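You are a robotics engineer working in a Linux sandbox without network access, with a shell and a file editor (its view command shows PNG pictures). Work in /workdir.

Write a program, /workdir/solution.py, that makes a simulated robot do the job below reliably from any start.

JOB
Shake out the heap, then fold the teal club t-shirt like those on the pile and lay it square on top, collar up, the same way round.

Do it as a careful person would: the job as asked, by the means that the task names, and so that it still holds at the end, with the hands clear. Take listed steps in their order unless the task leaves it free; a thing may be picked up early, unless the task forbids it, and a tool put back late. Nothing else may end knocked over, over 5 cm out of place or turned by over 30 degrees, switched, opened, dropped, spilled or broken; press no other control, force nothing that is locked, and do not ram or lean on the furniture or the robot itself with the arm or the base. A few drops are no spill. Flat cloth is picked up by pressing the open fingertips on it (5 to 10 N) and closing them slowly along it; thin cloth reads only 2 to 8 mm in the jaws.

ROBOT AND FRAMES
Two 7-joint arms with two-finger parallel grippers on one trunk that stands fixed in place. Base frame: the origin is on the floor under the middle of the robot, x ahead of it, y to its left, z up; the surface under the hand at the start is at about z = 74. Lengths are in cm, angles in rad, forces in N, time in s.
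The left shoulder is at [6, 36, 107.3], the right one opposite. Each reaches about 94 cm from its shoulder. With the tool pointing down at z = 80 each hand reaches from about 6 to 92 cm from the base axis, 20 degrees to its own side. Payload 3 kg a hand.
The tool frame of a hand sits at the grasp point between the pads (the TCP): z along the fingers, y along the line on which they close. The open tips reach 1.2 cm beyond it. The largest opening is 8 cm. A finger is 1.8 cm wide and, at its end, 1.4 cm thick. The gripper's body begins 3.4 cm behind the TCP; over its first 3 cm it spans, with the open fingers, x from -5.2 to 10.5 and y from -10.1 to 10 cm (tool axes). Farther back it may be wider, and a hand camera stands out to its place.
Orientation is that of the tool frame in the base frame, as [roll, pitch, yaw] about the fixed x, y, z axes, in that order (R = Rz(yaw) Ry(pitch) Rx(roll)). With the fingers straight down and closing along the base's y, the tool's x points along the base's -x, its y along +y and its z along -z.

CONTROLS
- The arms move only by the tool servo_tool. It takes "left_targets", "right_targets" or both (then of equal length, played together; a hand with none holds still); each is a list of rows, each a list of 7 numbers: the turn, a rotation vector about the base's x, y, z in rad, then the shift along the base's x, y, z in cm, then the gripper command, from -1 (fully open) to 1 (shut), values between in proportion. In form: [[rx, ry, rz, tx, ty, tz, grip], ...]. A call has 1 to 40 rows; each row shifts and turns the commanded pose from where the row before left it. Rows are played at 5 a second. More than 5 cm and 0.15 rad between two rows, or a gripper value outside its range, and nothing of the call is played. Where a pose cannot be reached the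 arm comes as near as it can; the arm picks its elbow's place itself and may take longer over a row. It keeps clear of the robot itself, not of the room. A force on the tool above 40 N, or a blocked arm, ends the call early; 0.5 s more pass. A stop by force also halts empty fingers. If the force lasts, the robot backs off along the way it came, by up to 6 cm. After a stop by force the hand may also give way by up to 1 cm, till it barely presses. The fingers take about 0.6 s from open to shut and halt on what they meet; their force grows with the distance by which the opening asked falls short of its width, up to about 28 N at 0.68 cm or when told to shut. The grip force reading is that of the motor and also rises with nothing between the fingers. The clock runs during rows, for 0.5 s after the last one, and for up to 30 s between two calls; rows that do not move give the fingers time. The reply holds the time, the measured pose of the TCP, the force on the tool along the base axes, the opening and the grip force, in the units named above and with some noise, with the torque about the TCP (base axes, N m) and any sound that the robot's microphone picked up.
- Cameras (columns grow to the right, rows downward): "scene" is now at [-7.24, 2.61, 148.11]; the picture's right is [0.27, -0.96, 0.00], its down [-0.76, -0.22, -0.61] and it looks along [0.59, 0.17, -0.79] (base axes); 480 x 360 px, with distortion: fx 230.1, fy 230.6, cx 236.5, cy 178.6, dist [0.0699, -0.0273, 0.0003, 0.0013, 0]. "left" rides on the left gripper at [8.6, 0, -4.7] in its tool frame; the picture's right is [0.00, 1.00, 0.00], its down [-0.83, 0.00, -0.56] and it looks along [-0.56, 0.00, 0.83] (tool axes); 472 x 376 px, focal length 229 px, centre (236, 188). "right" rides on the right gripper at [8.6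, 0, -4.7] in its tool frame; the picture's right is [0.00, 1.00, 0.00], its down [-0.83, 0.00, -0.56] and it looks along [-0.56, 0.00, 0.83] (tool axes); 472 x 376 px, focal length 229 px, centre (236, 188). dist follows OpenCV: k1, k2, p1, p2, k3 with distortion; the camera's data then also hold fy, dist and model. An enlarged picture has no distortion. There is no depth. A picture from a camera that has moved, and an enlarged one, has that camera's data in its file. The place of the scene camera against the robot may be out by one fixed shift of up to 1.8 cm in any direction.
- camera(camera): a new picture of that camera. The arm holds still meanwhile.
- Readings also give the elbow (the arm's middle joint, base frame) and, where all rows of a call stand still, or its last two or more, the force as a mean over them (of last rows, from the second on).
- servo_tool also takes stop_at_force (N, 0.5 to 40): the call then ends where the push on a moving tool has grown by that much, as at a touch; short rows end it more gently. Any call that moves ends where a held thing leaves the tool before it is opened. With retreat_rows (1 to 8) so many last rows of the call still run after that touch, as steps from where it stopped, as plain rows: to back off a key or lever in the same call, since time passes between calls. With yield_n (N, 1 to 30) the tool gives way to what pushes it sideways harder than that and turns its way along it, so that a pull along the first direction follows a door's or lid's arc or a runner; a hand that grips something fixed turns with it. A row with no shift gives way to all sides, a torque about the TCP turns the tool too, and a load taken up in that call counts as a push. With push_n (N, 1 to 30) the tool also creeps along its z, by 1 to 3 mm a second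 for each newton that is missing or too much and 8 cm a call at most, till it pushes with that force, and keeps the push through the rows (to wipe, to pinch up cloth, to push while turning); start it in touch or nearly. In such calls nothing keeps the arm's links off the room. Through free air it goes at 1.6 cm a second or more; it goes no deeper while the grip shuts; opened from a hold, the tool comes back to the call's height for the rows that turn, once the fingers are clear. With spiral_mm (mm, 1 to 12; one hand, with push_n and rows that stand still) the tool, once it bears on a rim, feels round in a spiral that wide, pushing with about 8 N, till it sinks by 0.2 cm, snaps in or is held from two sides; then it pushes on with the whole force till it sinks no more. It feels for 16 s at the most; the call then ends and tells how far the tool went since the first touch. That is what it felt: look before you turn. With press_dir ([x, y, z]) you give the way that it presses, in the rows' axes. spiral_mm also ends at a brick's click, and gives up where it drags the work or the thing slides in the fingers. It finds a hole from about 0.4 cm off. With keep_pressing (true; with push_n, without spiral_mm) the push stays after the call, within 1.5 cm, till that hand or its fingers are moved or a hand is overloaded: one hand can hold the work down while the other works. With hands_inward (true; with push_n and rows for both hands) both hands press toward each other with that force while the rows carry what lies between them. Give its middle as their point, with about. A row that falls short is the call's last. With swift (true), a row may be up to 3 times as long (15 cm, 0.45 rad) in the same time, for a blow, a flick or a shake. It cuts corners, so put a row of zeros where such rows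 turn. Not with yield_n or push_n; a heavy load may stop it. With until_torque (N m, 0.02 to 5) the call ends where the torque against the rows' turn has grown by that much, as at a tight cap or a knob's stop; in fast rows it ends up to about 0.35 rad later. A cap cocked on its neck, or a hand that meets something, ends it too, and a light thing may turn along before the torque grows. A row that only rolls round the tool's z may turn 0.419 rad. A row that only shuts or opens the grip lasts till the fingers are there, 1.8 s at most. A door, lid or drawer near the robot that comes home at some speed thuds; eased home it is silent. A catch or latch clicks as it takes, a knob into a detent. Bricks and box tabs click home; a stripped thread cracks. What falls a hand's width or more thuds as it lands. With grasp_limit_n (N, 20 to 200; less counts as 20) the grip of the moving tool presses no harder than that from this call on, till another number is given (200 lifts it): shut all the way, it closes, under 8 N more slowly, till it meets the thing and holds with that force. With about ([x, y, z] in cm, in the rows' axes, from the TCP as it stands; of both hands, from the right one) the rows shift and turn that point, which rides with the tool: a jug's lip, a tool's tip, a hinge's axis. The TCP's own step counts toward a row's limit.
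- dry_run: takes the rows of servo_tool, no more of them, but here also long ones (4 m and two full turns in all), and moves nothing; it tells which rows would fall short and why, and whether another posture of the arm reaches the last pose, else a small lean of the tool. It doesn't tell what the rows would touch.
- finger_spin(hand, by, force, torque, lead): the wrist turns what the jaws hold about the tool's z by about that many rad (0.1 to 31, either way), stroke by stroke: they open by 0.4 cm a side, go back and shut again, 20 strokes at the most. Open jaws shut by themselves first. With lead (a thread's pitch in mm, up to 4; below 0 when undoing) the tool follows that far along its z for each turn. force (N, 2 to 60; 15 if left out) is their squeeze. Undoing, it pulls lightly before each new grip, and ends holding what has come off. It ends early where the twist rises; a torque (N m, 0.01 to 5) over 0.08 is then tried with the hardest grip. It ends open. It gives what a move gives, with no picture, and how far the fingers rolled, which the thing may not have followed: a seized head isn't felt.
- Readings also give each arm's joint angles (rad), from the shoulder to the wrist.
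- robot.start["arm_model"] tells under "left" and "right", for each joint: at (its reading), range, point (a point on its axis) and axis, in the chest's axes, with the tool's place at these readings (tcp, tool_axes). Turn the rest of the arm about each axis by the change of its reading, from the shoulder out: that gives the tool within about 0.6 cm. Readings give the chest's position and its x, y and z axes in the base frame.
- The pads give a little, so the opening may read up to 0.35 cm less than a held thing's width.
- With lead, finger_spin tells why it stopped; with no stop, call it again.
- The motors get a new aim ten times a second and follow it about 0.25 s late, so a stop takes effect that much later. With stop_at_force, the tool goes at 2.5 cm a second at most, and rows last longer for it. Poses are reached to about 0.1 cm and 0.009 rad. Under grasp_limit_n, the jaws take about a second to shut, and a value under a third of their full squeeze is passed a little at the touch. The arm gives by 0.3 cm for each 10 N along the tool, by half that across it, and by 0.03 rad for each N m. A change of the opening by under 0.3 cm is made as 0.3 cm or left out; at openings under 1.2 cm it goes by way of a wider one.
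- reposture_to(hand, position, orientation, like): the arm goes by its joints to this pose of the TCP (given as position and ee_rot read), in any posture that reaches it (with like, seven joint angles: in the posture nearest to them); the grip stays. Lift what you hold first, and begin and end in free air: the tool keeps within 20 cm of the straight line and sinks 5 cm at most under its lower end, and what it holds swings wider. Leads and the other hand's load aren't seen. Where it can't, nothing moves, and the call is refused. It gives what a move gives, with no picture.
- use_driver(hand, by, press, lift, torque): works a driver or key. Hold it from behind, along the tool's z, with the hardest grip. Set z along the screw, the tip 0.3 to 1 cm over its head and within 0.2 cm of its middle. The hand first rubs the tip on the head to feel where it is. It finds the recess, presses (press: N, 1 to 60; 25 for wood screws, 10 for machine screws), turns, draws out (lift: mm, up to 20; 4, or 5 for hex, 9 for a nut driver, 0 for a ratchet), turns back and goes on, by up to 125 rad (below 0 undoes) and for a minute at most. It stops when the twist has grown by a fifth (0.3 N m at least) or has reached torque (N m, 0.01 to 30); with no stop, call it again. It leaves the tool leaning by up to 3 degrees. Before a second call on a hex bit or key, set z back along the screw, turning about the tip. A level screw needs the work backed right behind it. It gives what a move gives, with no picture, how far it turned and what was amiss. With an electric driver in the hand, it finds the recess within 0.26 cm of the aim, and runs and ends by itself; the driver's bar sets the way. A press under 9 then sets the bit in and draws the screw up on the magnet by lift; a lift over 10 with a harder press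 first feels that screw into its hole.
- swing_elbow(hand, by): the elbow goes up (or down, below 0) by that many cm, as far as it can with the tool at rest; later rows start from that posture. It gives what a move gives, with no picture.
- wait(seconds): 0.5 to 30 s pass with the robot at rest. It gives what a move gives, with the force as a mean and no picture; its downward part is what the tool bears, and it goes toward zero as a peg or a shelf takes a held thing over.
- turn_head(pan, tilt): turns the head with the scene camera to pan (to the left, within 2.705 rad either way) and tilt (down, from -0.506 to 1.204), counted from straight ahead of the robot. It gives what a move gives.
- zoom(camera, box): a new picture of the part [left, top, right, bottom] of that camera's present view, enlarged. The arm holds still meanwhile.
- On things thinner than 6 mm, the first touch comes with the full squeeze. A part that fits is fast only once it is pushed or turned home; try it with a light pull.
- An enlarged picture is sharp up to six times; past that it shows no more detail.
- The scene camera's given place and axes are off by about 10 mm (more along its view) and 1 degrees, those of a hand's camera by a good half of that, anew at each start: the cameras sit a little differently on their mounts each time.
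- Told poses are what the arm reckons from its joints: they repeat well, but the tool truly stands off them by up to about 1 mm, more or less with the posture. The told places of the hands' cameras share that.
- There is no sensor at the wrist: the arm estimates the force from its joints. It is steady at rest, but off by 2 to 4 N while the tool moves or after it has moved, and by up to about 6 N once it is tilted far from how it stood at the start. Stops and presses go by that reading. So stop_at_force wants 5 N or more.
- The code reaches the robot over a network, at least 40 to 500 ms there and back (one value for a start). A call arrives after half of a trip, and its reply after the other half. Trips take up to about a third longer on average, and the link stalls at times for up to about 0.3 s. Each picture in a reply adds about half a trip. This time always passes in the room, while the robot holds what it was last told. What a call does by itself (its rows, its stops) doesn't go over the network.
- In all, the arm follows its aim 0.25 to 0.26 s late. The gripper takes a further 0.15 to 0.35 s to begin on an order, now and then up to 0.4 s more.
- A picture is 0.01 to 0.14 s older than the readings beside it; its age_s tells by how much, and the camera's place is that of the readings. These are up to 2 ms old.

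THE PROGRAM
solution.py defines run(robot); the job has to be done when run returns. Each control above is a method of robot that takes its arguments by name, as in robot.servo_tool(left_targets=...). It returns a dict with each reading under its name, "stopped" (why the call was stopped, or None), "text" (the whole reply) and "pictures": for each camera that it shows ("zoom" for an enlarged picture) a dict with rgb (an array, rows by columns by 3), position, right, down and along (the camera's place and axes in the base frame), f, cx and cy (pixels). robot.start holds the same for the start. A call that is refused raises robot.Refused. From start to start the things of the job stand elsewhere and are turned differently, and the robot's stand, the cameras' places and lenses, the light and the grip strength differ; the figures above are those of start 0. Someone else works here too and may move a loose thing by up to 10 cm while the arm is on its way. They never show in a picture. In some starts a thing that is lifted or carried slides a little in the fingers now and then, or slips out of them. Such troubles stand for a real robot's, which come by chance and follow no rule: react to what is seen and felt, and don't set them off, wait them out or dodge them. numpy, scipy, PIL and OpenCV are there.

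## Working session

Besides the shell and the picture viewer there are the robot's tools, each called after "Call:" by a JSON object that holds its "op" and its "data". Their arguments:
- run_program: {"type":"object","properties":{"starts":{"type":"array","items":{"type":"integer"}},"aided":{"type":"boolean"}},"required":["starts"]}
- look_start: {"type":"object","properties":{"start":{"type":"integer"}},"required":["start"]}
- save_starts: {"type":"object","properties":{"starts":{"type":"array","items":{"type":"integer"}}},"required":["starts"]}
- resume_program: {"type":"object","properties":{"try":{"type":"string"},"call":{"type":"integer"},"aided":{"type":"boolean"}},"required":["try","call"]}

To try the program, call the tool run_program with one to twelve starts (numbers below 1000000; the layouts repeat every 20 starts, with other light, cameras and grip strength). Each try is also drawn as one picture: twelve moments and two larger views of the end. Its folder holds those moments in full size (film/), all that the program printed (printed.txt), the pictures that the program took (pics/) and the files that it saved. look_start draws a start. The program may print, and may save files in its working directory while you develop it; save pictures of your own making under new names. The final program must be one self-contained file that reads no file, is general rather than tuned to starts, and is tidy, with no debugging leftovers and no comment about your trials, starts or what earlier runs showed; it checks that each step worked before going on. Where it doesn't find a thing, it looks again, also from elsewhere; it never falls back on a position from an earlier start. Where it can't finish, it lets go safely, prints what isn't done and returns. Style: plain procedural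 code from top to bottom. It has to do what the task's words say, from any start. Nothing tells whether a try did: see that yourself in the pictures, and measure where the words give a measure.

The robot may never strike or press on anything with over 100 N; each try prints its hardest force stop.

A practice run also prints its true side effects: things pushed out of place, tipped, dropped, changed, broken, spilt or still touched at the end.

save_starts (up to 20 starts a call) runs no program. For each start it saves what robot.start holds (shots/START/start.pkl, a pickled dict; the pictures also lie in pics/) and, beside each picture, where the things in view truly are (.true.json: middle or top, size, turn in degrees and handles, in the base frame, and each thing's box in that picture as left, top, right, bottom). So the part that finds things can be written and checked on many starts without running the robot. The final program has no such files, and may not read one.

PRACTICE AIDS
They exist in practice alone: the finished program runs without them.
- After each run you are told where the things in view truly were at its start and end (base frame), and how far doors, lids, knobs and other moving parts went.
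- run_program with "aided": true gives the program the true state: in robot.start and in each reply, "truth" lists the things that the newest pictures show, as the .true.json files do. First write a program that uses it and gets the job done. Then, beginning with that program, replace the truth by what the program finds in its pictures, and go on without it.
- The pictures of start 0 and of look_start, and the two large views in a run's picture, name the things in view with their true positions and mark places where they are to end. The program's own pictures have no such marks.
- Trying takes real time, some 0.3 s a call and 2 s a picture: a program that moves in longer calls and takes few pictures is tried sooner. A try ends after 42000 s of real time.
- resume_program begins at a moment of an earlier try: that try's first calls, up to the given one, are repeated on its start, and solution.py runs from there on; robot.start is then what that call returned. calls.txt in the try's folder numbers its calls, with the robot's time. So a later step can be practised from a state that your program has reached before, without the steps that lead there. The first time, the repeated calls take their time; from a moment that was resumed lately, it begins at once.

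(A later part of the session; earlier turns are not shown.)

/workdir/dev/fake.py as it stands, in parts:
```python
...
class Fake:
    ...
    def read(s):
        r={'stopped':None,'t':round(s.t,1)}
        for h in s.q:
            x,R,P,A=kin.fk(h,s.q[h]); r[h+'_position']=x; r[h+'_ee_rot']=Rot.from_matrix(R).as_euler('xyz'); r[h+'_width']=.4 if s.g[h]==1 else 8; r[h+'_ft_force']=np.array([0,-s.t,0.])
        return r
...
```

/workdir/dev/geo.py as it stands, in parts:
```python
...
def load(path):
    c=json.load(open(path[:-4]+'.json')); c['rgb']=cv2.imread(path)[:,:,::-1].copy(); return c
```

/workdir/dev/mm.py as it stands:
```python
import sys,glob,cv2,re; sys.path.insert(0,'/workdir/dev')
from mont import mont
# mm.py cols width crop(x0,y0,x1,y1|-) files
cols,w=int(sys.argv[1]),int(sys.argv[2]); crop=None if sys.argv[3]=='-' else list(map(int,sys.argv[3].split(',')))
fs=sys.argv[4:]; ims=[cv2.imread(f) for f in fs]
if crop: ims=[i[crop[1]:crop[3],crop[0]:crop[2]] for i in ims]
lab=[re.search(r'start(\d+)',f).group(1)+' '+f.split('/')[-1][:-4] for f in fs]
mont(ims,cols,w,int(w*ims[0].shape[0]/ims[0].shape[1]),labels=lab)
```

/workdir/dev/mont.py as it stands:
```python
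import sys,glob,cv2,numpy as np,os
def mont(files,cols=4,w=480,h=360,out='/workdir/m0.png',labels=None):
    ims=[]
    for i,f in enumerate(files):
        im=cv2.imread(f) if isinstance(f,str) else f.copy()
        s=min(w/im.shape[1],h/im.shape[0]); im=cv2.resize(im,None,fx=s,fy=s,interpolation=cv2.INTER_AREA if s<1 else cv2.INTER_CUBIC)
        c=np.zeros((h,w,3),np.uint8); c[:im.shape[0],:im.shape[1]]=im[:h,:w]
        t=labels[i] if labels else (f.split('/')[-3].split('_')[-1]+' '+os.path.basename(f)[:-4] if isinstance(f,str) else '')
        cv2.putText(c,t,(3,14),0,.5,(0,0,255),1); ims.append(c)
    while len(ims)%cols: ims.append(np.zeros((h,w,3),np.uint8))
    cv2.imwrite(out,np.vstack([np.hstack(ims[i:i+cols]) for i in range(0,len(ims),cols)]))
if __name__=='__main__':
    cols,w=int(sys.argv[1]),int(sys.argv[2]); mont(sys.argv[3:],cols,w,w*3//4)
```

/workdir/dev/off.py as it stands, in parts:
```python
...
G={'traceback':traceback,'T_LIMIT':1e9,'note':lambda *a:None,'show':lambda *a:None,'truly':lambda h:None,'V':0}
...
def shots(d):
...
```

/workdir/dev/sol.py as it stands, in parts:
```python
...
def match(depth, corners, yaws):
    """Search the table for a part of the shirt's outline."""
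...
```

```bash
cd /workdir; cat > dev/spans.py <<'E'
import sys,re,numpy as np
for d in sys.argv[1:]:
    print(d); L=open(d+'/log.txt').read().split('\n'); last=None; T=None
    for i,l in enumerate(L):
        t=re.search(r'TRUE (\[\[.*\]\]) neck (\[.*?\])',l)
        if t: T=np.array(eval(t.group(1))+[eval(t.group(2))])
        m=re.match(r'  # flat (\S+) (\S+) \[(.*?)\] \[(.*?)\] print (\S+)',l)
        if m:
            u,lo=[np.array(m.group(k).split(),float) for k in (3,4)]; last=m
            def loc(p,q):
                a=np.radians(p[2]); dd=q[:2]-p[:2]; return np.array([dd@[np.cos(a),np.sin(a)], dd@[np.sin(a),-np.cos(a)]]).round(1)
            h=T[:2][T[:2,0].argmax()]; s=T[2:4][T[2:4,0].argmax()]
            print('  flat',m.group(1),m.group(2),'p',round(float(m.group(5))),'yaws',u[2],lo[2],'hem',loc(lo,h),'sleeve',loc(u,s),'neck',loc(u,T[4]),end=' ')
        m=re.match(r"  # pinch pinch_layers (\{.*\})",l)
        if m and last:
            p=eval(m.group(1)); print('span %.1f'%np.linalg.norm(np.subtract(p['l'][0],p['r'][0])),p['l'][1],p['r'][1]); last=None
        if 'strip len' in l: print('   ',l[l.index('excess'):])
E
python3 dev/spans.py runs/023_start*
```

```text
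runs/023_start1
  flat 0.52 0.8 p 105 yaws 2.1 -15.1 hem [15.  64.2] sleeve [36.1 15.2] neck [1.2 0.5] span 57.1 0.31 0.0
  flat 0.53 0.56 p 107 yaws 3.3 -11.7 hem [19.7 67.8] sleeve [36.2 15.3] neck [1.2 0.7] span 57.2 0.36 0.24
  flat 0.52 0.1 p 0 yaws 10.5 7.8 hem [22.  68.9] sleeve [34.9 17. ] neck [1.8 0.6] span 57.9 0.37 0.37
  flat 0.43 0.08 p 108 yaws 7.6 5.9 hem [21.2 68.6] sleeve [35.  16.5] neck [1.1 0.7] span 59.9 0.34 0.39
    excess [-3.  -2.4 -2.2 -1.8 -1.5 -1.6 -1.5] off 1.6
runs/023_start10
  flat 0.44 0.15 p 108 yaws 5.5 0.6 hem [22.7 68.3] sleeve [35.9 15.7] neck [0.8 0.6] span 59.1 0.38 0.35
    excess [-2.6 -2.8 -2.7 -2.7 -2.6 -2.4 -2.1] off 0.3
runs/023_start12
  flat 0.52 0.12 p 0 yaws 5.5 0.7 hem [20.6 68.3] sleeve [35.3 17.7] neck [1.8 1.2] span 57.6 0.34 0.32
  flat 0.3 0.11 p 103 yaws 9.1 4.7 hem [20.1 68.8] sleeve [33.9 17.1] neck [0.2 0.8] span 60.2 0.4 0.38
    excess [-2.6 -1.9 -2.  -1.9 -1.7 -2.  -2.4] off -0.1
  flat 0.38 0.07 p 0 yaws 8.7 2.1 hem [21.3 68.4] sleeve [34.9 16.8] neck [1.2 0.9] span 58.8 0.36 0.4
  flat 0.27 0.1 p 105 yaws 6.2 3.5 hem [21.5 69.3] sleeve [34.6 16.3] neck [0.5 1. ] span 60.8 0.32 0.38
    excess [-1.1 -1.5 -1.7 -1.8 -1.4 -1.2 -0.9] off 0.4
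runs/023_start14
  flat 0.43 0.13 p 0 yaws 8.1 3.4 hem [21.4 69.3] sleeve [33.7 18.4] neck [1.5 1.2] span 55.7 0.36 0.34
  flat 0.38 0.14 p 101 yaws 8.0 3.4 hem [19.9 69.9] sleeve [34.2 16.7] neck [-0.1  1.1] span 59.3 0.34 0.75
    excess [-2.4 -2.2 -2.4 -2.3 -2.7 -2.9 -3.4] off -0.0
runs/023_start15
  flat 0.57 0.12 p 108 yaws 1.1 -17.7 hem [22.9 69.5] sleeve [36.6 16.8] neck [1.9 1.1] span 57.2 0.37 0.39
  flat 0.22 0.09 p 0 yaws 6.3 3.0 hem [22.5 69.7] sleeve [34.3 17.5] neck [1.7 1.1] span 57.5 0.46 0.41
  flat 0.29 0.09 p 114 yaws 7.8 3.3 hem [21.8 69.6] sleeve [34.3 17.6] neck [0.9 1. ] span 59.5 0.35 0.39
    excess [-2.  -1.7 -1.6 -1.3 -1.4 -1.4 -1.3] off 1.4
runs/023_start16
  flat 0.4 0.36 p 104 yaws 1.1 -11.6 hem [18.5 67.1] sleeve [36.  15.2] neck [1.  0.6] span 57.5 0.37 0.39
  flat 0.31 0.12 p 0 yaws 2.0 6.1 hem [19.3 68.5] sleeve [34.8 16. ] neck [1.7 0.6] span 56.2 0.37 0.28
  flat 0.46 0.09 p 102 yaws 12.4 1.9 hem [21.4 67.6] sleeve [35.5 16.5] neck [2.2 3.1] span 57.4 0.36 0.73
  flat 0.66 0.08 p 0 yaws 4.7 2.0 hem [21.3 68.7] sleeve [31.7 19.9] neck [2.5 0.4] span 57.6 0.34 0.36
  flat 0.44 0.11 p 104 yaws 5.6 0.2 hem [19.8 67.8] sleeve [34.3 17.1] neck [1.2 0.1] span 60.4 0.34 0.37
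    excess [-0.3  0.8  0.3  0.3  0.1 -0.3 -1.4] off 3.9
runs/023_start17
  flat 0.4 0.18 p 0 yaws 3.4 5.1 hem [17.4 69. ] sleeve [34.4 16.4] neck [ 0.9 -0.3] span 53.0 0.37 0.26
  flat 0.56 0.21 p 99 yaws 8.3 6.3 hem [17.7 69.3] sleeve [33.9 17.2] neck [ 1.1 -0.6] span 54.6 0.33 0.44
  flat 0.57 0.14 p 0 yaws 2.8 9.1 hem [15.6 69.3] sleeve [32.3 18.7] neck [2.1 0.6] span 53.8 0.37 0.37
  flat 0.84 0.11 p 98 yaws 10.6 6.9 hem [15.2 69.3] sleeve [32.3 19.6] neck [3.1 0.2] span 53.0 0.37 0.41
  flat 0.95 0.08 p 0 yaws 8.9 10.3 hem [14.1 69.2] sleeve [30.3 21.3] neck [4.7 0. ] span 54.3 0.41 0.55
  flat 1.01 0.11 p 104 yaws 12.2 10.5 hem [13.  69.2] sleeve [29.8 22.5] neck [ 3.8 -0.4] span 54.0 0.41 0.33
runs/023_start2
  flat 0.5 0.14 p 0 yaws 7.4 -0.9 hem [21.1 68.7] sleeve [35.6 15.8] neck [0.5 1.5] span 57.2 0.44 0.37
  flat 0.46 0.08 p 102 yaws 8.3 4.6 hem [21.2 69.8] sleeve [34.  16.2] neck [-0.1  1.1] span 59.7 0.42 0.4
    excess [-2.  -1.9 -1.7 -1.5 -1.7 -1.4 -1.4] off 0.6
runs/023_start3
  flat 0.48 0.08 p 0 yaws 6.3 2.3 hem [22.5 70.3] sleeve [33.1 19.4] neck [1.2 1.6] span 56.5 0.39 0.38
  flat 0.66 0.08 p 134 yaws 9.3 3.7 hem [22.2 71. ] sleeve [34.8 17.5] neck [0.7 1.1] span 57.5 0.33 0.34
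  flat 0.54 0.07 p 0 yaws 7.5 2.7 hem [21.2 70.5] sleeve [33.4 19.6] neck [1.7 1.6] span 57.8 0.36 0.33
  flat 0.68 0.07 p 135 yaws 10.4 5.4 hem [20.6 70.9] sleeve [34.  19.2] neck [1.  1.8] span 57.8 0.33 0.4
  flat 0.54 0.09 p 0 yaws 7.8 4.5 hem [19.5 70.9] sleeve [31.5 21. ] neck [2.2 1.8] span 57.5 0.38 0.39
  flat 0.64 0.09 p 133 yaws 8.5 5.7 hem [19.1 70.4] sleeve [34.3 19.8] neck [1.3 2.1] span 58.8 0.36 0.34
    excess [-1.  -0.2 -0.5 -0.7 -1.  -1.1 -1.9] off 3.5
runs/023_start4
  flat 0.39 0.06 p 0 yaws 8.0 1.7 hem [22.2 69.2] sleeve [34.9 16.9] neck [1.  0.5] span 57.7 0.4 0.43
  flat 0.24 0.07 p 114 yaws 7.2 3.6 hem [22.2 69.9] sleeve [34.5 16.3] neck [0.5 0.4] span 59.6 0.34 0.4
    excess [-1.5 -1.6 -1.7 -1.8 -2.1 -2.3 -2.1] off 0.7
runs/023_start8
  flat 0.49 0.18 p 0 yaws -0.8 -9.1 hem [22.8 68.7] sleeve [36.  16.6] neck [1.7 0.8] span 57.6 0.4 0.33
  flat 0.21 0.09 p 111 yaws 0.5 -2.9 hem [21.6 69.3] sleeve [34.7 15.8] neck [0.3 0.7] span 59.8 0.4 0.33
    excess [-1.7 -1.7 -1.9 -1.9 -1.9 -1.8 -2.1] off 0.0
runs/023_start9
  flat 0.6 0.15 p 111 yaws -1.1 -0.3 hem [16.6 68.9] sleeve [34.2 17.6] neck [-0.7  2.6] span 55.5 0.34 0.35
  flat 0.3 0.36 p 0 yaws -4.1 2.9 hem [15.6 69.3] sleeve [32.  18.3] neck [0.3 1.5] span 55.0 0.36 0.36
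  flat 0.59 0.07 p 102 yaws -1.8 1.3 hem [15.2 69.3] sleeve [33.8 18.3] neck [0.4 1.8] span 53.5 0.36 0.35
    excess [-1.9 -2.3 -3.4 -5.6 -6.  -5.1 -5.3] off 1.6
```

```bash
cd /workdir; cat > dev/t_print.py <<'E'
from off import *
for d in sorted(glob.glob('runs/02[0-3]_start*')):
    try: S=list(shots(d))
    except Exception as e: continue
    last=None
    for n,who,f,T in S:
        if 'turn_print_up' in who: last=f
        if 'take_half_line' in who and last:
            pic=geo.load(last); rgb,mask=G['find_shirt'](pic); depth=G['depth_map'](mask)
            pose=G['match'](depth,G['OUTLINE'],range(-28,29,4))[0]; up,e=G['refine'](depth,G['UPPER'],pose); lo,e2=G['refine'](depth,G['LOWER'],pose)
            nk,e3=G['refine'](depth,G['OUTLINE'][:4],up)
            def loc(p,q): return (q-p[:2])@np.array([G['heading'](p[2]),G['heading'](p[2]-90)]).T
            m=loc(up,G['PLAN'][G['printed'](rgb,mask)])
            top=m[m[:,1]<m[:,1].min()+2].mean(0)
            p2=geo.load(f); p2['position']=p2['position']+G['camera_shift']
            try: pose,length,edges,motif=G['find_strip'](p2)
            except Exception as ex: continue
            print(d[5:],'print far %.1f near %.1f mean %.1f top %s'%(np.percentile(m[:,0],99.5),np.percentile(m[:,0],.5),m[:,0].mean(),top.round(1)),'neck',loc(up,nk[:2]).round(1),'%.1f'%(nk[2]-up[2]),'| print to far edge %.1f'%(edges[1:4,1].mean()-motif[0]),'width %.1f'%(edges[1:4,1]-edges[1:4,0]).mean())
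            last=None
E
cd /workdir && PYTHONPATH=dev python3 dev/t_print.py
```

```text
Traceback (most recent call last):
  File "/workdir/dev/t_print.py", line 1, in <module>
    from off import *
  File "/workdir/dev/off.py", line 3, in <module>
    import numpy as np, cv2, traceback, glob, re, geo
ModuleNotFoundError: No module named 'cv2'
```

```bash
cd /workdir && python3 dev/t_print.py
```

```text
021_start0 print far 8.5 near -7.0 mean 0.8 top [ 1.9 17.9] neck [0.4 0.3] 0.8 | print to far edge 14.1 width 27.5
021_start10 print far 8.3 near -7.0 mean 0.8 top [ 2.1 17.8] neck [1.4 0.8] 0.4 | print to far edge 13.5 width 28.0
021_start11 print far 9.0 near -6.5 mean 1.4 top [ 2.6 18.2] neck [0.6 0.3] 0.7 | print to far edge 13.9 width 29.0
021_start13 print far 6.2 near -9.3 mean -1.2 top [ 0.2 17.8] neck [0.8 0.5] 1.5 | print to far edge 14.3 width 26.7
021_start2 print far 8.2 near -6.6 mean 0.9 top [ 1.9 17.8] neck [0.9 0.3] 0.9 | print to far edge 13.6 width 27.3
021_start4 print far 7.7 near -7.2 mean 0.4 top [ 1.9 18.7] neck [1.8 0.7] -2.1 | print to far edge 12.1 width 25.0
021_start4 print far 9.2 near -6.2 mean 1.7 top [ 2.9 17.8] neck [1.3 0.3] -2.1 | print to far edge 12.9 width 28.8
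021_start5 print far 7.7 near -7.2 mean 0.4 top [ 1.4 18.5] neck [0.3 0.2] 0.4 | print to far edge 13.1 width 27.9
021_start6 print far 8.7 near -6.8 mean 1.1 top [ 2.3 18.2] neck [0.8 0.2] -0.5 | print to far edge 14.2 width 28.7
021_start7 print far 8.8 near -6.7 mean 1.2 top [ 2.4 18.4] neck [0.9 0.2] -1.3 | print to far edge 13.6 width 28.4
021_start9 print far 7.8 near -7.9 mean 0.0 top [ 1.  18.1] neck [0.7 0.4] 1.2 | print to far edge 15.0 width 28.8
023_start1 print far 8.8 near -6.6 mean 1.2 top [ 2.5 18.4] neck [1.5 0.5] -0.2 | print to far edge 11.1 width 25.3
023_start10 print far 7.7 near -7.8 mean 0.2 top [ 1.6 18.6] neck [1.7 0.7] -2.4 | print to far edge 12.2 width 25.0
023_start12 print far 8.7 near -6.7 mean 1.2 top [ 2.4 18.2] neck [1.5 0.4] -0.2 | print to far edge 12.9 width 25.7
023_start12 print far 8.2 near -7.3 mean 0.6 top [ 1.7 18.3] neck [0.9 0.6] 0.1 | print to far edge 12.6 width 25.9
023_start14 print far 9.7 near -4.7 mean 2.4 top [ 3.2 18. ] neck [0.5 0. ] -1.1 | print to far edge 12.9 width 25.7
023_start15 print far 8.3 near -7.2 mean 0.7 top [ 1.9 18.5] neck [1.8 0.6] -1.0 | print to far edge 11.6 width 26.0
023_start16 print far 11.0 near -4.4 mean 3.4 top [ 4.4 18. ] neck [2.1 0. ] -3.7 | print to far edge 10.2 width 28.2
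023_start2 print far 8.8 near -6.5 mean 1.2 top [ 2.3 18.2] neck [1.  0.3] 0.1 | print to far edge 12.3 width 25.8
023_start3 print far 11.4 near -4.1 mean 3.7 top [ 4.6 17.2] neck [3.2 1.2] -0.2 | print to far edge 10.3 width 27.5
023_start4 print far 8.8 near -6.8 mean 1.1 top [ 2.4 18.3] neck [1.6 0.4] -1.8 | print to far edge 12.3 width 26.0
023_start8 print far 8.9 near -6.4 mean 1.4 top [ 2.4 18. ] neck [1.7 0.5] -0.5 | print to far edge 12.9 width 25.9
023_start9 print far 13.6 near -1.4 mean 5.7 top [ 5.6 15.8] neck [2.5 1. ] 2.7 | print to far edge 10.6 width 24.2
```

```bash
cd /workdir; grep -h PLACED runs/023_start*/log.txt | cut -c1-150; fs=""; for s in 1 10 12 14 15 2 4 8; do fs="$fs $(ls runs/023_start$s/d*pile.png | tail -1)"; done; python3 dev/mm.py 5 384 310,140,520,380 $fs runs/023_start12/d10*pile.png
```

```text
  # PLACED print [ 0.5 -1.5] 0 far 0.7 near 0.0 left [-0.6 -0.2  0.4  0.3 -0.4] right [-0.5 -0.7  0.3  0.4  0.2] t 533.6
  # PLACED print [ 0.  -0.5] 1 far 0.5 near 0.3 left [-0.7 -0.1  0.8  1.4  1.5] right [-0.6  0.2  1.2  1.8  1.7] t 284.8
  # PLACED print [-0.  -0.2] -2 far -0.2 near 0.4 left [-0.1  1.   1.8  1.8  1.9] right [-0.6 -0.9 -0.8 -0.6 -0.6] t 253.6
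  # PLACED print [ 0.7 -0. ] 0 far 0.2 near 0.1 left [-0.3  0.7  1.3  1.3  1.5] right [-0.7 -1.  -0.5 -0.2 -0.1] t 581.7
  # PLACED print [-0.3 -0.2] -1 far 0.5 near 0.2 left [-0.7  0.2  0.4  0.3  0.2] right [-1.1 -0.   0.8  1.2  1.2] t 258.3
  # PLACED print [ 0.3 -1.8] 0 far 0.9 near -0.1 left [-0.5 -0.2  0.5  0.5  0.2] right [-0.5 -0.2  0.   0.   0. ] t 271.6
  # PLACED print [-0.2 -0.5] 3 far -0.5 near 0.2 left [-0.3  0.1  0.9  1.1  1.2] right [-0.2 -0.4 -0.  -0.  -0.3] t 242.9
  # PLACED print [0. 0.] 3 far 0.1 near 0.4 left [-0.4  0.4  1.2  1.3  1.2] right [-0.7 -0.9 -0.8 -0.4 -0.5] t 344.8
  # PLACED print [-0.3 -0. ] 0 far 0.2 near 0.6 left [-0.5  0.1  0.3  0.4  0.3] right [-0.9 -0.7  0.   0.5  0.6] t 253.6
```

View /workdir/m0.png

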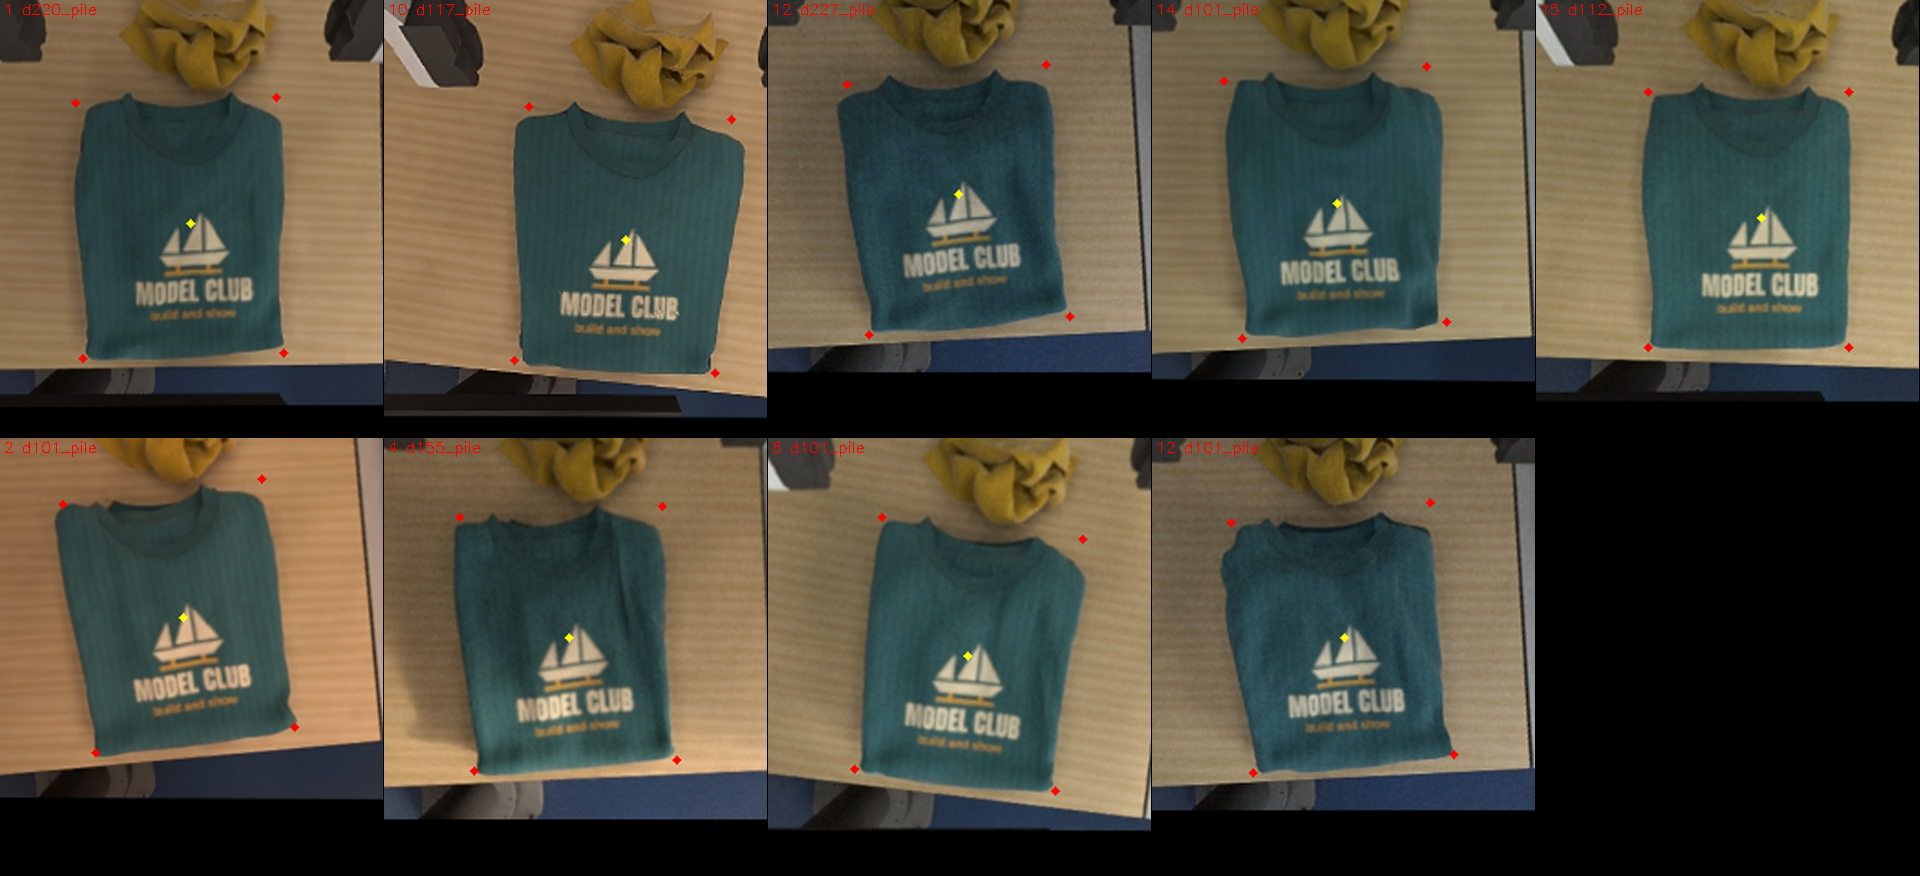

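```bash
cd /workdir; ls runs/023_start10/pics | tail -4; cat shots/10/pics/*right.true.json | python3 -c "
import json,sys
for t in json.load(sys.stdin): print(t)" | cut -c1-700; for s in 10 8 15 4; do grep TRUE runs/023_start$s/log.txt | tail -1; grep "# pile" runs/023_start$s/log.txt; done; cat runs/023_start10/printed.txt | tail -5; ls runs | tail -14
```

```text
138_scene.json
138_scene.png
144_right.json
144_right.png
time_s
things
     TRUE [[56.6, -37.2, 79.0], [54.6, -50.3, 79.5], [51.8, -40.2, 80.0], [50.0, -42.2, 78.4]] neck [58.8, -40.7, 78.1] open 0.29 top 82.0
  # pile {'centre': [42.0, -40.3], 'yaw': -3.4, 'z': 77.0, 'length': 34.9, 'width': 27.7, 'below_print': 10.3} free 75.9
     TRUE [[58.5, -33.4, 78.5], [58.3, -43.5, 78.3], [52.1, -33.6, 79.9], [51.1, -34.9, 78.6]] neck [60.8, -36.3, 78.1] open 0.27 top 81.8
  # pile {'centre': [45.3, -35.2], 'yaw': -6.1, 'z': 77.6, 'length': 34.7, 'width': 27.7, 'below_print': 10.4} free 75.5
     TRUE [[58.0, -31.8, 78.7], [59.2, -42.9, 78.1], [51.7, -30.1, 80.5], [52.8, -37.0, 78.8]] neck [61.9, -37.2, 78.1] open 0.28 top 81.7
  # pile {'centre': [44.8, -36.6], 'yaw': -0.0, 'z': 76.8, 'length': 35.0, 'width': 27.5, 'below_print': 10.4} free 76.3
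     TRUE [[59.9, -26.1, 78.9], [63.0, -36.0, 78.1], [54.0, -28.3, 80.5], [53.1, -34.8, 79.2]] neck [63.3, -29.2, 78.1] open 0.27 top 81.5
  # pile {'centre': [47.4, -32.9], 'yaw': 3.2, 'z': 77.0, 'length': 34.8, 'width': 27.7, 'below_print': 10.2} free 73.8
PLACED print [ 0.  -0.5] 1 far 0.5 near 0.3 left [-0.7 -0.1  0.8  1.4  1.5] right [-0.6  0.2  1.2  1.8  1.7] t 284.8
DONE
calls 117 sim 284.8 real 5055
021_start9
022_start8
023_start1
023_start10
023_start12
023_start14
023_start15
023_start16
023_start17
023_start2
023_start3
023_start4
023_start8
023_start9
```

```bash
cd /workdir; cat shots/10/pics/*right.true.json | python3 -c "
import json,sys
for t in json.load(sys.stdin)['things']: print(t)" | cut -c1-900; ls runs/023_start10/film; grep -v TRUE runs/023_start10/log.txt | grep "^\[" | tail -16 | cut -c1-120
```

```text
{'name': 'teal club t-shirt', 'centre': [45.0, 5.9, 78.4], 'corners': [[55.2, -2.2, 75.0], [52.0, 12.8, 80.1], [36.7, 13.8, 74.3], [37.2, -7.9, 74.7]], 'top_z': 88.4, 'own_corners': [[35.7, 6.0, 74.3], [46.3, 7.6, 74.2], [35.9, -5.8, 75.2], [38.7, 12.4, 74.1]], 'lies_open': 0.12, 'neck': [55.6, 1.8, 74.4], 'box': [335, 0, 472, 126]}
{'name': 'folded club t-shirt', 'centre': [42.5, -40.0, 76.9], 'size': [28.6, 37.2, 2.0], 'yaw': -94.0, 'tilt': 0, 'foot_top_z': [76.0, 77.9], 'box': [0, 0, 186, 144]}
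{'name': 'folded club t-shirt', 'centre': [43.3, -40.4, 74.9], 'size': [28.6, 37.2, 2.0], 'yaw': -96.0, 'tilt': 0, 'foot_top_z': [73.6, 76.2]}
{'name': 'yellow cloth', 'centre': [69.6, -45.3, 76.6], 'corners': [[79.4, -43.3, 75.2], [72.6, -31.7, 74.2], [62.3, -46.4, 75.8], [71.9, -55.8, 75.6]], 'top_z': 81.9, 'own_corners': [[67.3, -45.1, 74.1], [71.9, -55.8, 75.6], [76.6, -37.6, 76.0], [72.6, -31.7, 74.2]], 'lies_open': 0.21, 'box': [38, 148, 175, 224]}
00_0s.png
01_27s.png
02_34s.png
03_60s.png
04_69s.png
05_94s.png
06_124s.png
07_126s.png
08_159s.png
09_192s.png
10_241s.png
11_286s.png
[102] servo_tool take_half_line/look_down rows 2 real 2 t 242.7 
[103] camera fold_shirt/take_half_line/look_down/photo rows 0 real 1 t None 
[104] servo_tool fold_shirt/take_half_line rows 11 real 5 t 247.0 
[105] servo_tool pinch_layers/pinch rows 9 real 17 t 250.1 
[106] servo_tool take_half_line/pinch_layers/pinch rows 4 real 39 t 251.8 
[107] servo_tool take_half_line/pinch_layers/pinch rows 8 real 273 t 261.1 
[108] servo_tool lay_on_pile/move_abreast rows 31 real 195 t 268.2 
[109] camera fold_shirt/lay_on_pile/photo rows 0 real 9 t None 
[110] servo_tool lay_on_pile/move_abreast rows 24 real 166 t 274.7 
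[111] camera fold_shirt/lay_on_pile/photo rows 0 real 12 t None 
[112] servo_tool fold_shirt/lay_on_pile/let_go rows 1 real 46 t 276.7 
[113] servo_tool lay_on_pile/move_abreast rows 5 real 41 t 278.7 
[114] servo_tool fold_shirt/lay_on_pile rows 4 real 2 t 280.3 
[115] reposture_to fold_shirt/lay_on_pile/reposture rows 0 real 4 t 283.2 
[116] servo_tool check_pile/look_down rows 4 real 3 t 284.8 
[117] camera fold_shirt/check_pile/look_down/photo rows 0 real 1 t None 
```

View /workdir/runs/023_start10/film.png

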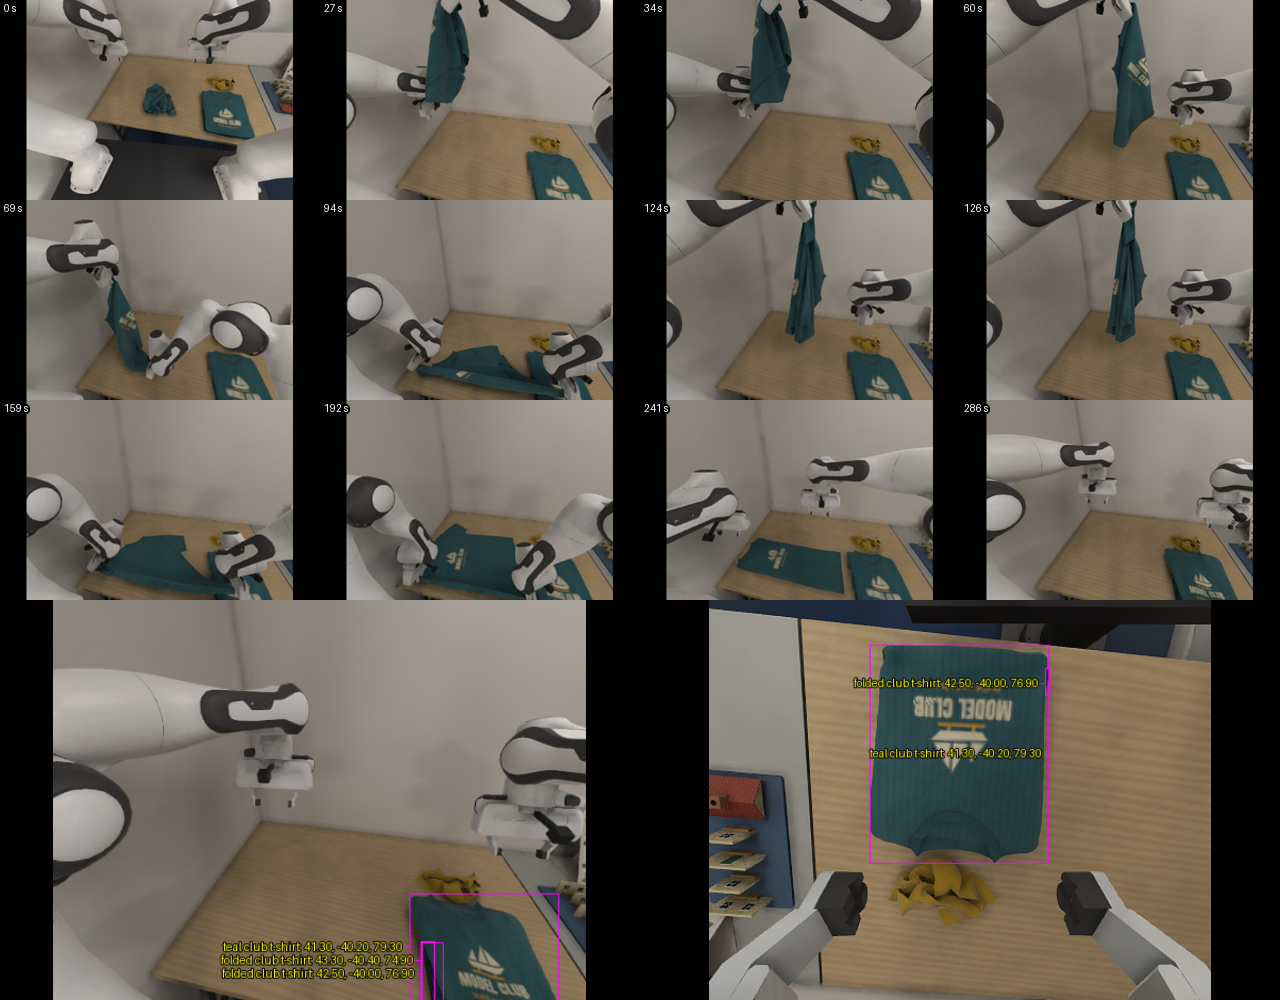

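```bash
cd /workdir; python3 dev/mm.py 5 384 20,20,440,380 runs/023_start1/d047*.png runs/023_start1/d059_flat.png runs/023_start1/d155*.png runs/023_start1/d168_flat.png runs/023_start1/d179_flat.png runs/023_start15/d048* runs/023_start15/d060_flat.png runs/023_start17/d047*  runs/023_start9/d089* runs/023_start10/d086_flat.png
cat > dev/t_sl.py <<'E'
from off import *
for d in sorted(glob.glob('runs/02[0-3]_start*')):
    try: S=list(shots(d))
    except Exception as e: continue
    k=0
    for n,who,f,T in S:
        if 'take_sleeve' in who and k<3:
            k+=1
            rgb,mask=G['find_shirt'](geo.load(f)); depth=G['depth_map'](mask); fits=[]
            for side, yaws in ((1, range(-70, 61, 8)), (-1, range(130, 261, 8))):
                pose, error = G['match'](depth, (G['SLEEVE'] * [side, 1])[::side], yaws)
                tip=G['on_shirt'](pose,G['SLEEVE_TIP']*[side,1]); fits.append((round(error,2),tip.round().tolist(),np.linalg.norm(T[2:4,:2]-tip,axis=1).min().round() ))
            print(d[5:],n,who.split('/')[0],min(fits))
E
python3 dev/t_sl.py
```

```text
021_start10 97 take_side (np.float64(0.36), [66.0, 6.0], np.float64(2.0))
021_start13 44 take_side (np.float64(0.38), [53.0, -19.0], np.float64(51.0))
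021_start13 69 take_side (np.float64(0.29), [62.0, 12.0], np.float64(3.0))
021_start3 44 take_side (np.float64(0.28), [53.0, 42.0], np.float64(2.0))
021_start3 69 take_side (np.float64(0.29), [47.0, 0.0], np.float64(50.0))
021_start3 93 take_side (np.float64(0.11), [56.0, -11.0], np.float64(3.0))
021_start5 44 take_side (np.float64(0.16), [69.0, 17.0], np.float64(3.0))
023_start1 132 take_side (np.float64(0.35), [43.0, 44.0], np.float64(2.0))
023_start10 51 take_side (np.float64(0.43), [64.0, -8.0], np.float64(3.0))
023_start12 151 take_side (np.float64(0.15), [72.0, 24.0], np.float64(2.0))
023_start16 129 pick_up (np.float64(0.32), [57.0, -23.0], np.float64(52.0))
023_start16 133 pick_up (np.float64(0.35), [57.0, -22.0], np.float64(52.0))
023_start16 146 pick_up (np.float64(0.31), [57.0, -23.0], np.float64(52.0))
023_start17 131 pick_up (np.float64(0.32), [74.0, -7.0], np.float64(43.0))
023_start17 158 take_side (np.float64(0.41), [49.0, -17.0], np.float64(5.0))
023_start17 185 take_side (np.float64(0.52), [40.0, 47.0], np.float64(14.0))
023_start3 51 take_side (np.float64(0.21), [51.0, -10.0], np.float64(48.0))
023_start3 78 take_side (np.float64(0.09), [62.0, 24.0], np.float64(3.0))
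023_start3 193 pick_up (np.float64(0.36), [60.0, -10.0], np.float64(51.0))
023_start4 51 take_side (np.float64(0.38), [36.0, 50.0], np.float64(2.0))
023_start4 79 take_side (np.float64(0.46), [61.0, 2.0], np.float64(3.0))
023_start9 66 take_side (np.float64(0.18), [71.0, -14.0], np.float64(3.0))
023_start9 149 pick_up (np.float64(0.4), [70.0, 45.0], np.float64(20.0))
023_start9 152 pick_up (np.float64(0.4), [70.0, 45.0], np.float64(20.0))
```

View /workdir/m0.png

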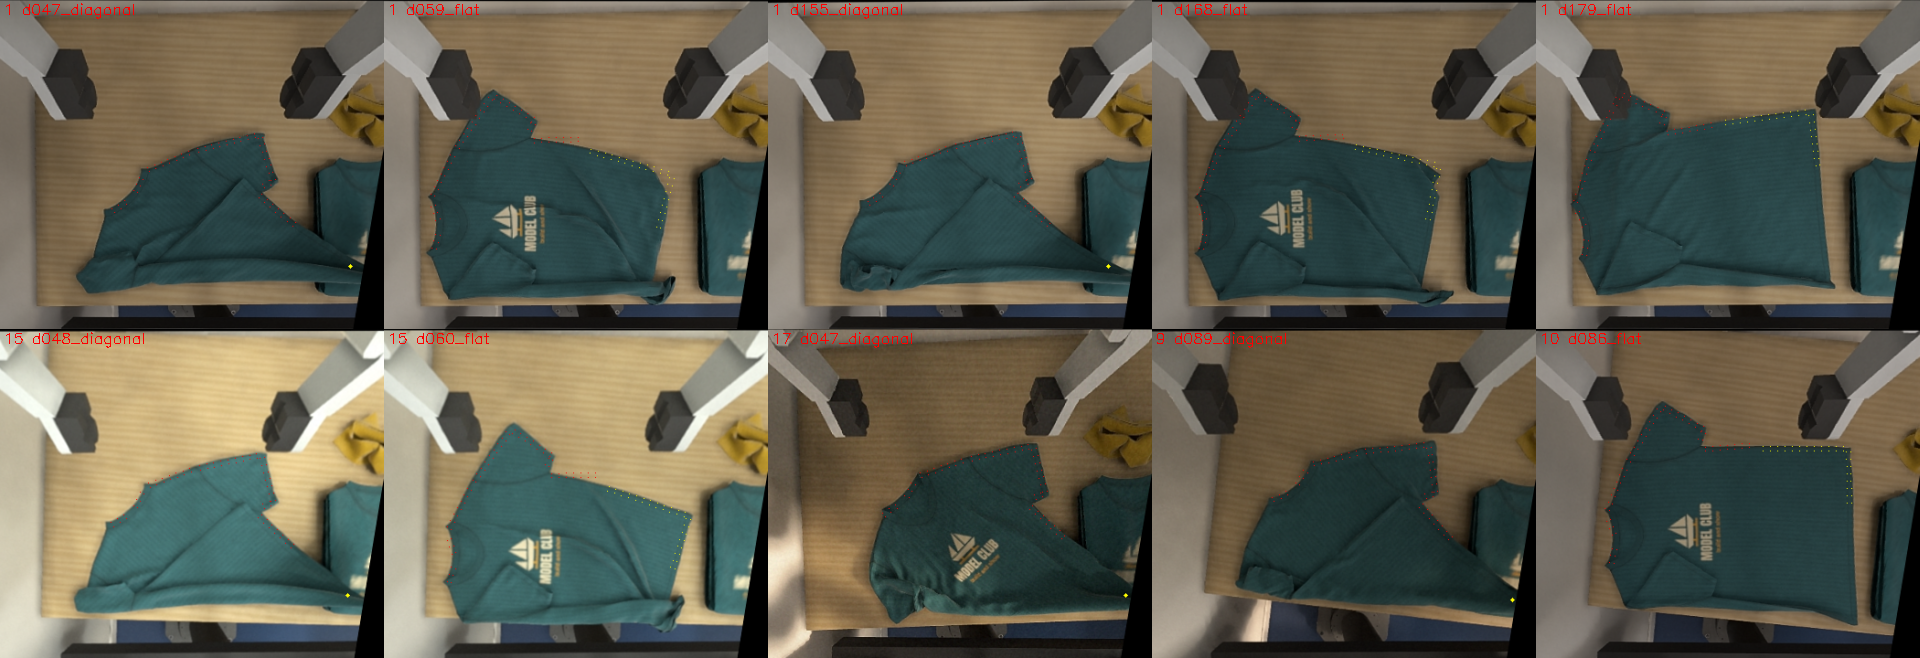

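```bash
cd /workdir; grep -h "^\[.*stopped" runs/02[0-3]*/log.txt | sed -E 's/^\[[0-9]+\] servo_tool //; s/rows [0-9]+ real [0-9]+ t [0-9.]+ stopped in row [0-9]+//; s/; the commanded.*//; s/[0-9.]+ N/X N/g' | cut -c1-170 | sort | uniq -c | sort -rn; grep -h "SHORT" runs/02[0-3]*/log.txt | grep -v blocked | cut -c1-200; grep -v TRUE runs/023_start16/log.txt | sed -n '/^\[136\]/,/^\[140\]/p' | grep -v "^     r" | cut -c1-200; grep -A2 swing_elbow runs/013_start8/log.txt | head -12 | cut -c1-200;  grep -v TRUE runs/023_start14/log.txt | sed -n '/^\[89\]/,/^\[93\]/p' | cut -c1-220; cat dev/x_arm.py | head -60
```

```text
     88 take_side/stretch  (right hand): the force on the tool changed by as much as was asked
      3 set_down/reposture  (left hand): the arm was blocked (forearm on something outside)
      2 take_sleeve/withdraw  (left hand): the arm was blocked
      2 take_half_line/pinch_layers/pinch  (left hand): the held thing left the tool
      2 pinch_corner/pinch  (left hand): the arm was blocked (forearm on something outside)
      1 take_side/stretch  (left hand): the arm was blocked (forearm on something outside)
      1 take_shoulder/withdraw  (left hand): the arm was blocked (forearm on something outside)
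      1 take_lowest/trail  (left hand): the arm was blocked (forearm on something outside)
      1 take_lowest/take_tip/pinch  (right hand): the held thing left the tool
      1 take_lowest/take_tip/pinch  (left hand): the force on the tool passed its limit at X N (the readings are from after the stop)
      1 take_lowest/hang/shake  (left hand): the arm was blocked (forearm on something outside)
      1 take_lowest/hang  (left hand): the arm was blocked (forearm on something outside)
      1 stretch/carry  (left hand): the arm was blocked (forearm on something outside)
      1 lay_flat/carry  (right hand): the force on the tool passed its limit at X N (the readings are from after the stop)
  # SHORT {'r': ([52.0, 20.0, 125.0], [52.0, 20.0, 86.0])}  ['clear_pile', 'set_down']
  # SHORT {'l': ([48.0, -16.0, 108.0], [50.0, -27.0, 106.0])}  ['take_lowest', 'take_tip']
  # SHORT {'l': ([48.0, -17.0, 108.0], [48.0, -28.0, 106.0])}  ['take_lowest', 'take_tip']
  # SHORT {'l': ([48.0, -17.0, 108.0], [58.0, -21.0, 106.0])}  ['take_lowest', 'take_tip']
  # SHORT {'l': ([49.0, -12.0, 108.0], [49.0, -28.0, 106.0])}  ['take_lowest', 'take_tip']
  # SHORT {'l': ([49.0, -12.0, 112.0], [46.0, -29.0, 106.0])}  ['take_lowest', 'take_tip']
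  # SHORT {'r': ([50.0, 20.0, 101.0], [48.0, -30.0, 118.0])}  ['set_down', 'withdraw']
  # SHORT {'r': ([51.0, 21.0, 126.0], [51.0, 21.0, 86.0])}  ['clear_pile', 'set_down']
  # SHORT {'l': ([55.0, -15.0, 118.0], [68.0, -23.0, 117.0]), 'r': ([59.0, -33.0, 118.0], [69.0, -40.0, 117.0])}  ['lay_on_pile', 'move_abreast']
  # SHORT {'l': ([42.0, -10.0, 109.0], [35.0, -35.0, 106.0])}  ['take_lowest', 'take_tip']
  # SHORT {'l': ([42.0, -10.0, 112.0], [62.0, -16.0, 106.0])}  ['take_lowest', 'take_tip']
  # SHORT {'l': ([40.0, -9.0, 110.0], [30.0, -37.0, 106.0])}  ['take_lowest', 'take_tip']
  # SHORT {'l': ([41.0, -9.0, 117.0], [60.0, -18.0, 106.0])}  ['take_lowest', 'take_tip']
  # SHORT {'l': ([54.0, -19.0, 86.0], [55.0, -19.0, 76.0])}  ['pinch_corner', 'pinch']
  # SHORT {'l': ([54.0, -18.0, 86.0], [54.0, -19.0, 102.0])}  ['take_sleeve', 'withdraw']
  # SHORT {'l': ([55.0, -18.0, 86.0], [55.0, -19.0, 76.0])}  ['pinch_corner', 'pinch']
  # SHORT {'l': ([55.0, -18.0, 86.0], [55.0, -18.0, 102.0])}  ['take_sleeve', 'withdraw']
[136] reposture_to pick_up/take_sleeve/withdraw/reposture rows 0 real 4 t 322.5 
     l [ 50.  18. 120.] w 8.0 F [1.5, -0.4, -1.4] elb [ 14.  33. 139.] q [0.01 0.01 0.31 1.69 0.14 1.86 0.34]
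  # LOST the sleeve could not be pinched t 322.5
Attempt 2 failed: the sleeve could not be pinched.
[137] servo_tool set_down/let_go rows 1 real 1 t 323.4 
     l [ 50.  18. 120.] w 8.0 F [1.5, -0.4, -1.5] elb [ 14.  33. 139.] q [0.01 0.01 0.31 1.69 0.14 1.86 0.34]
[138] servo_tool set_down rows 3 real 2 t 324.6 
     l [ 50.  18. 120.] w 8.0 F [1.8, 0.2, -0.4] elb [  5.  33. 140.] q [ 0.02 -0.28  0.32  2.03  0.09  1.39  0.32]
[139] reposture_to set_down/reposture rows 0 real 2 t 326.2 
     l [ 50.  18. 120.] w 8.0 F [0.5, -0.8, -1.1] elb [ 14.  33. 139.] q [0.02 0.01 0.3  1.69 0.14 1.86 0.34]
[140] servo_tool set_down rows 7 real 2 t 328.3 
[12] swing_elbow _run_code rows 0 real 1 t 26.7 
     l [ 58.  49. 134.] w 7.99 F [0.2, -0.1, 2.0] elb [  6.  37. 140.] q [-0.1  -0.24 -0.15  1.74  0.05  1.3   1.35]
     r [ 48.1 -29.8 118. ] w 7.99 F [-0.3, 3.5, -0.2] elb [  8. -36. 140.] q [ 0.12 -0.2   0.    1.96  0.04  1.72  0.12]
[89] servo_tool pinch_layers/pinch rows 8 real 30 t 218.9 
     l [37.6 20.2 75.9] w 6.99 F [1.2, 0.0, 2.6] elb [ 25.  33. 134.] q [ 0.07  0.38  0.15  2.64 -1.69  0.08  1.85]
     r [56.9 19.6 75.9] w 6.97 F [1.6, -0.3, 1.0] elb [ 32. -17. 111.] q [ 0.49  1.24  0.57  1.04 -0.53  1.08 -2.09]
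[90] servo_tool take_half_line/pinch_layers/pinch rows 4 real 35 t 220.7 
     l [37.5 20.2 75.8] w 6.99 F [0.6, 0.3, 5.7] elb [ 25.  33. 134.] q [ 0.07  0.38  0.15  2.64 -1.7   0.08  1.87]
     r [56.8 19.7 75.6] w 6.97 F [1.7, -1.0, 5.1] elb [ 32. -17. 111.] q [ 0.49  1.24  0.57  1.03 -0.53  1.08 -2.09]
[91] servo_tool take_half_line/pinch_layers/pinch rows 8 real 203 t 227.3 stopped in row 7 (left hand): the held thing left the tool; the commanded pose is now the measured one
     l [37.5 20.2 75.8] w 1.4 F [1.1, 1.0, 5.0] elb [ 25.  34. 134.] q [ 0.06  0.38  0.15  2.64 -1.7   0.08  1.86]
     r [56.8 19.8 75.7] w 1.22 F [0.9, 0.6, 3.4] elb [ 32. -17. 111.] q [ 0.49  1.24  0.57  1.03 -0.53  1.07 -2.09]
  # pinch pinch_layers {'l': ([37.5, 20.2, 75.8], 1.4), 'r': ([56.8, 19.8, 75.7], 1.22)} [(75.77, 5.7), (75.61, 5.1)] 6.6 stopped in row 7 (left hand): the held thing left the tool; the commanded pose is now the measured
[92] servo_tool lay_on_pile/move_abreast rows 31 real 246 t 235.2 
     l [ 68.  -21.2 117.8] w 0.75 F [-1.5, -0.1, -1.2] elb [ 26.  22. 129.] q [ 0.51  0.6   0.32  1.3  -0.65  0.46 -0.33]
     r [ 69.4 -40.9 117.7] w 0.42 F [3.7, 3.2, -0.7] elb [ 14. -37. 139.] q [-1.36 -0.03  1.16  2.    1.02  0.82 -2.45]
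[93] camera fold_shirt/lay_on_pile/photo rows 0 real 10 t None 

def job(robot):
    global holds, pinch_layers, TABLE_Z, photo, find_strip
    now.update(robot.start)
    jaws.update(left=OPEN, right=OPEN)
    survey(robot)
    note('TRUE pile', TRUTH['folded club t-shirt']['centre'], [t['centre'] for t in robot.start['truth'] if 'folded' in t['name']][0])
    holds = lambda hand: True
    pinch_layers = lambda robot, places, *a: move(robot, {h: [(*([p[0], p[1], TABLE_Z] + np.array([0, 0, a])), *p[2:]) for a in (17, 15)] for h, p in places.items()})
    find_strip = lambda p: (show('strip', plan_view(p, 75), on_table(19, -collar_gap()), on_table(19, -collar_gap() - 69.5)), (np.array([*on_table(19, -collar_gap()), table["yaw"]]), 69.5, np.tile([-13.1, 13.1], (7, 1)), 0))[1]
    put_pile(*find_top_shirt(look_down(robot, pile["centre"], pile["z"]), pile["z"]))
    take_half_line(robot)
    lay_on_pile(robot)
    check_pile(robot)
```

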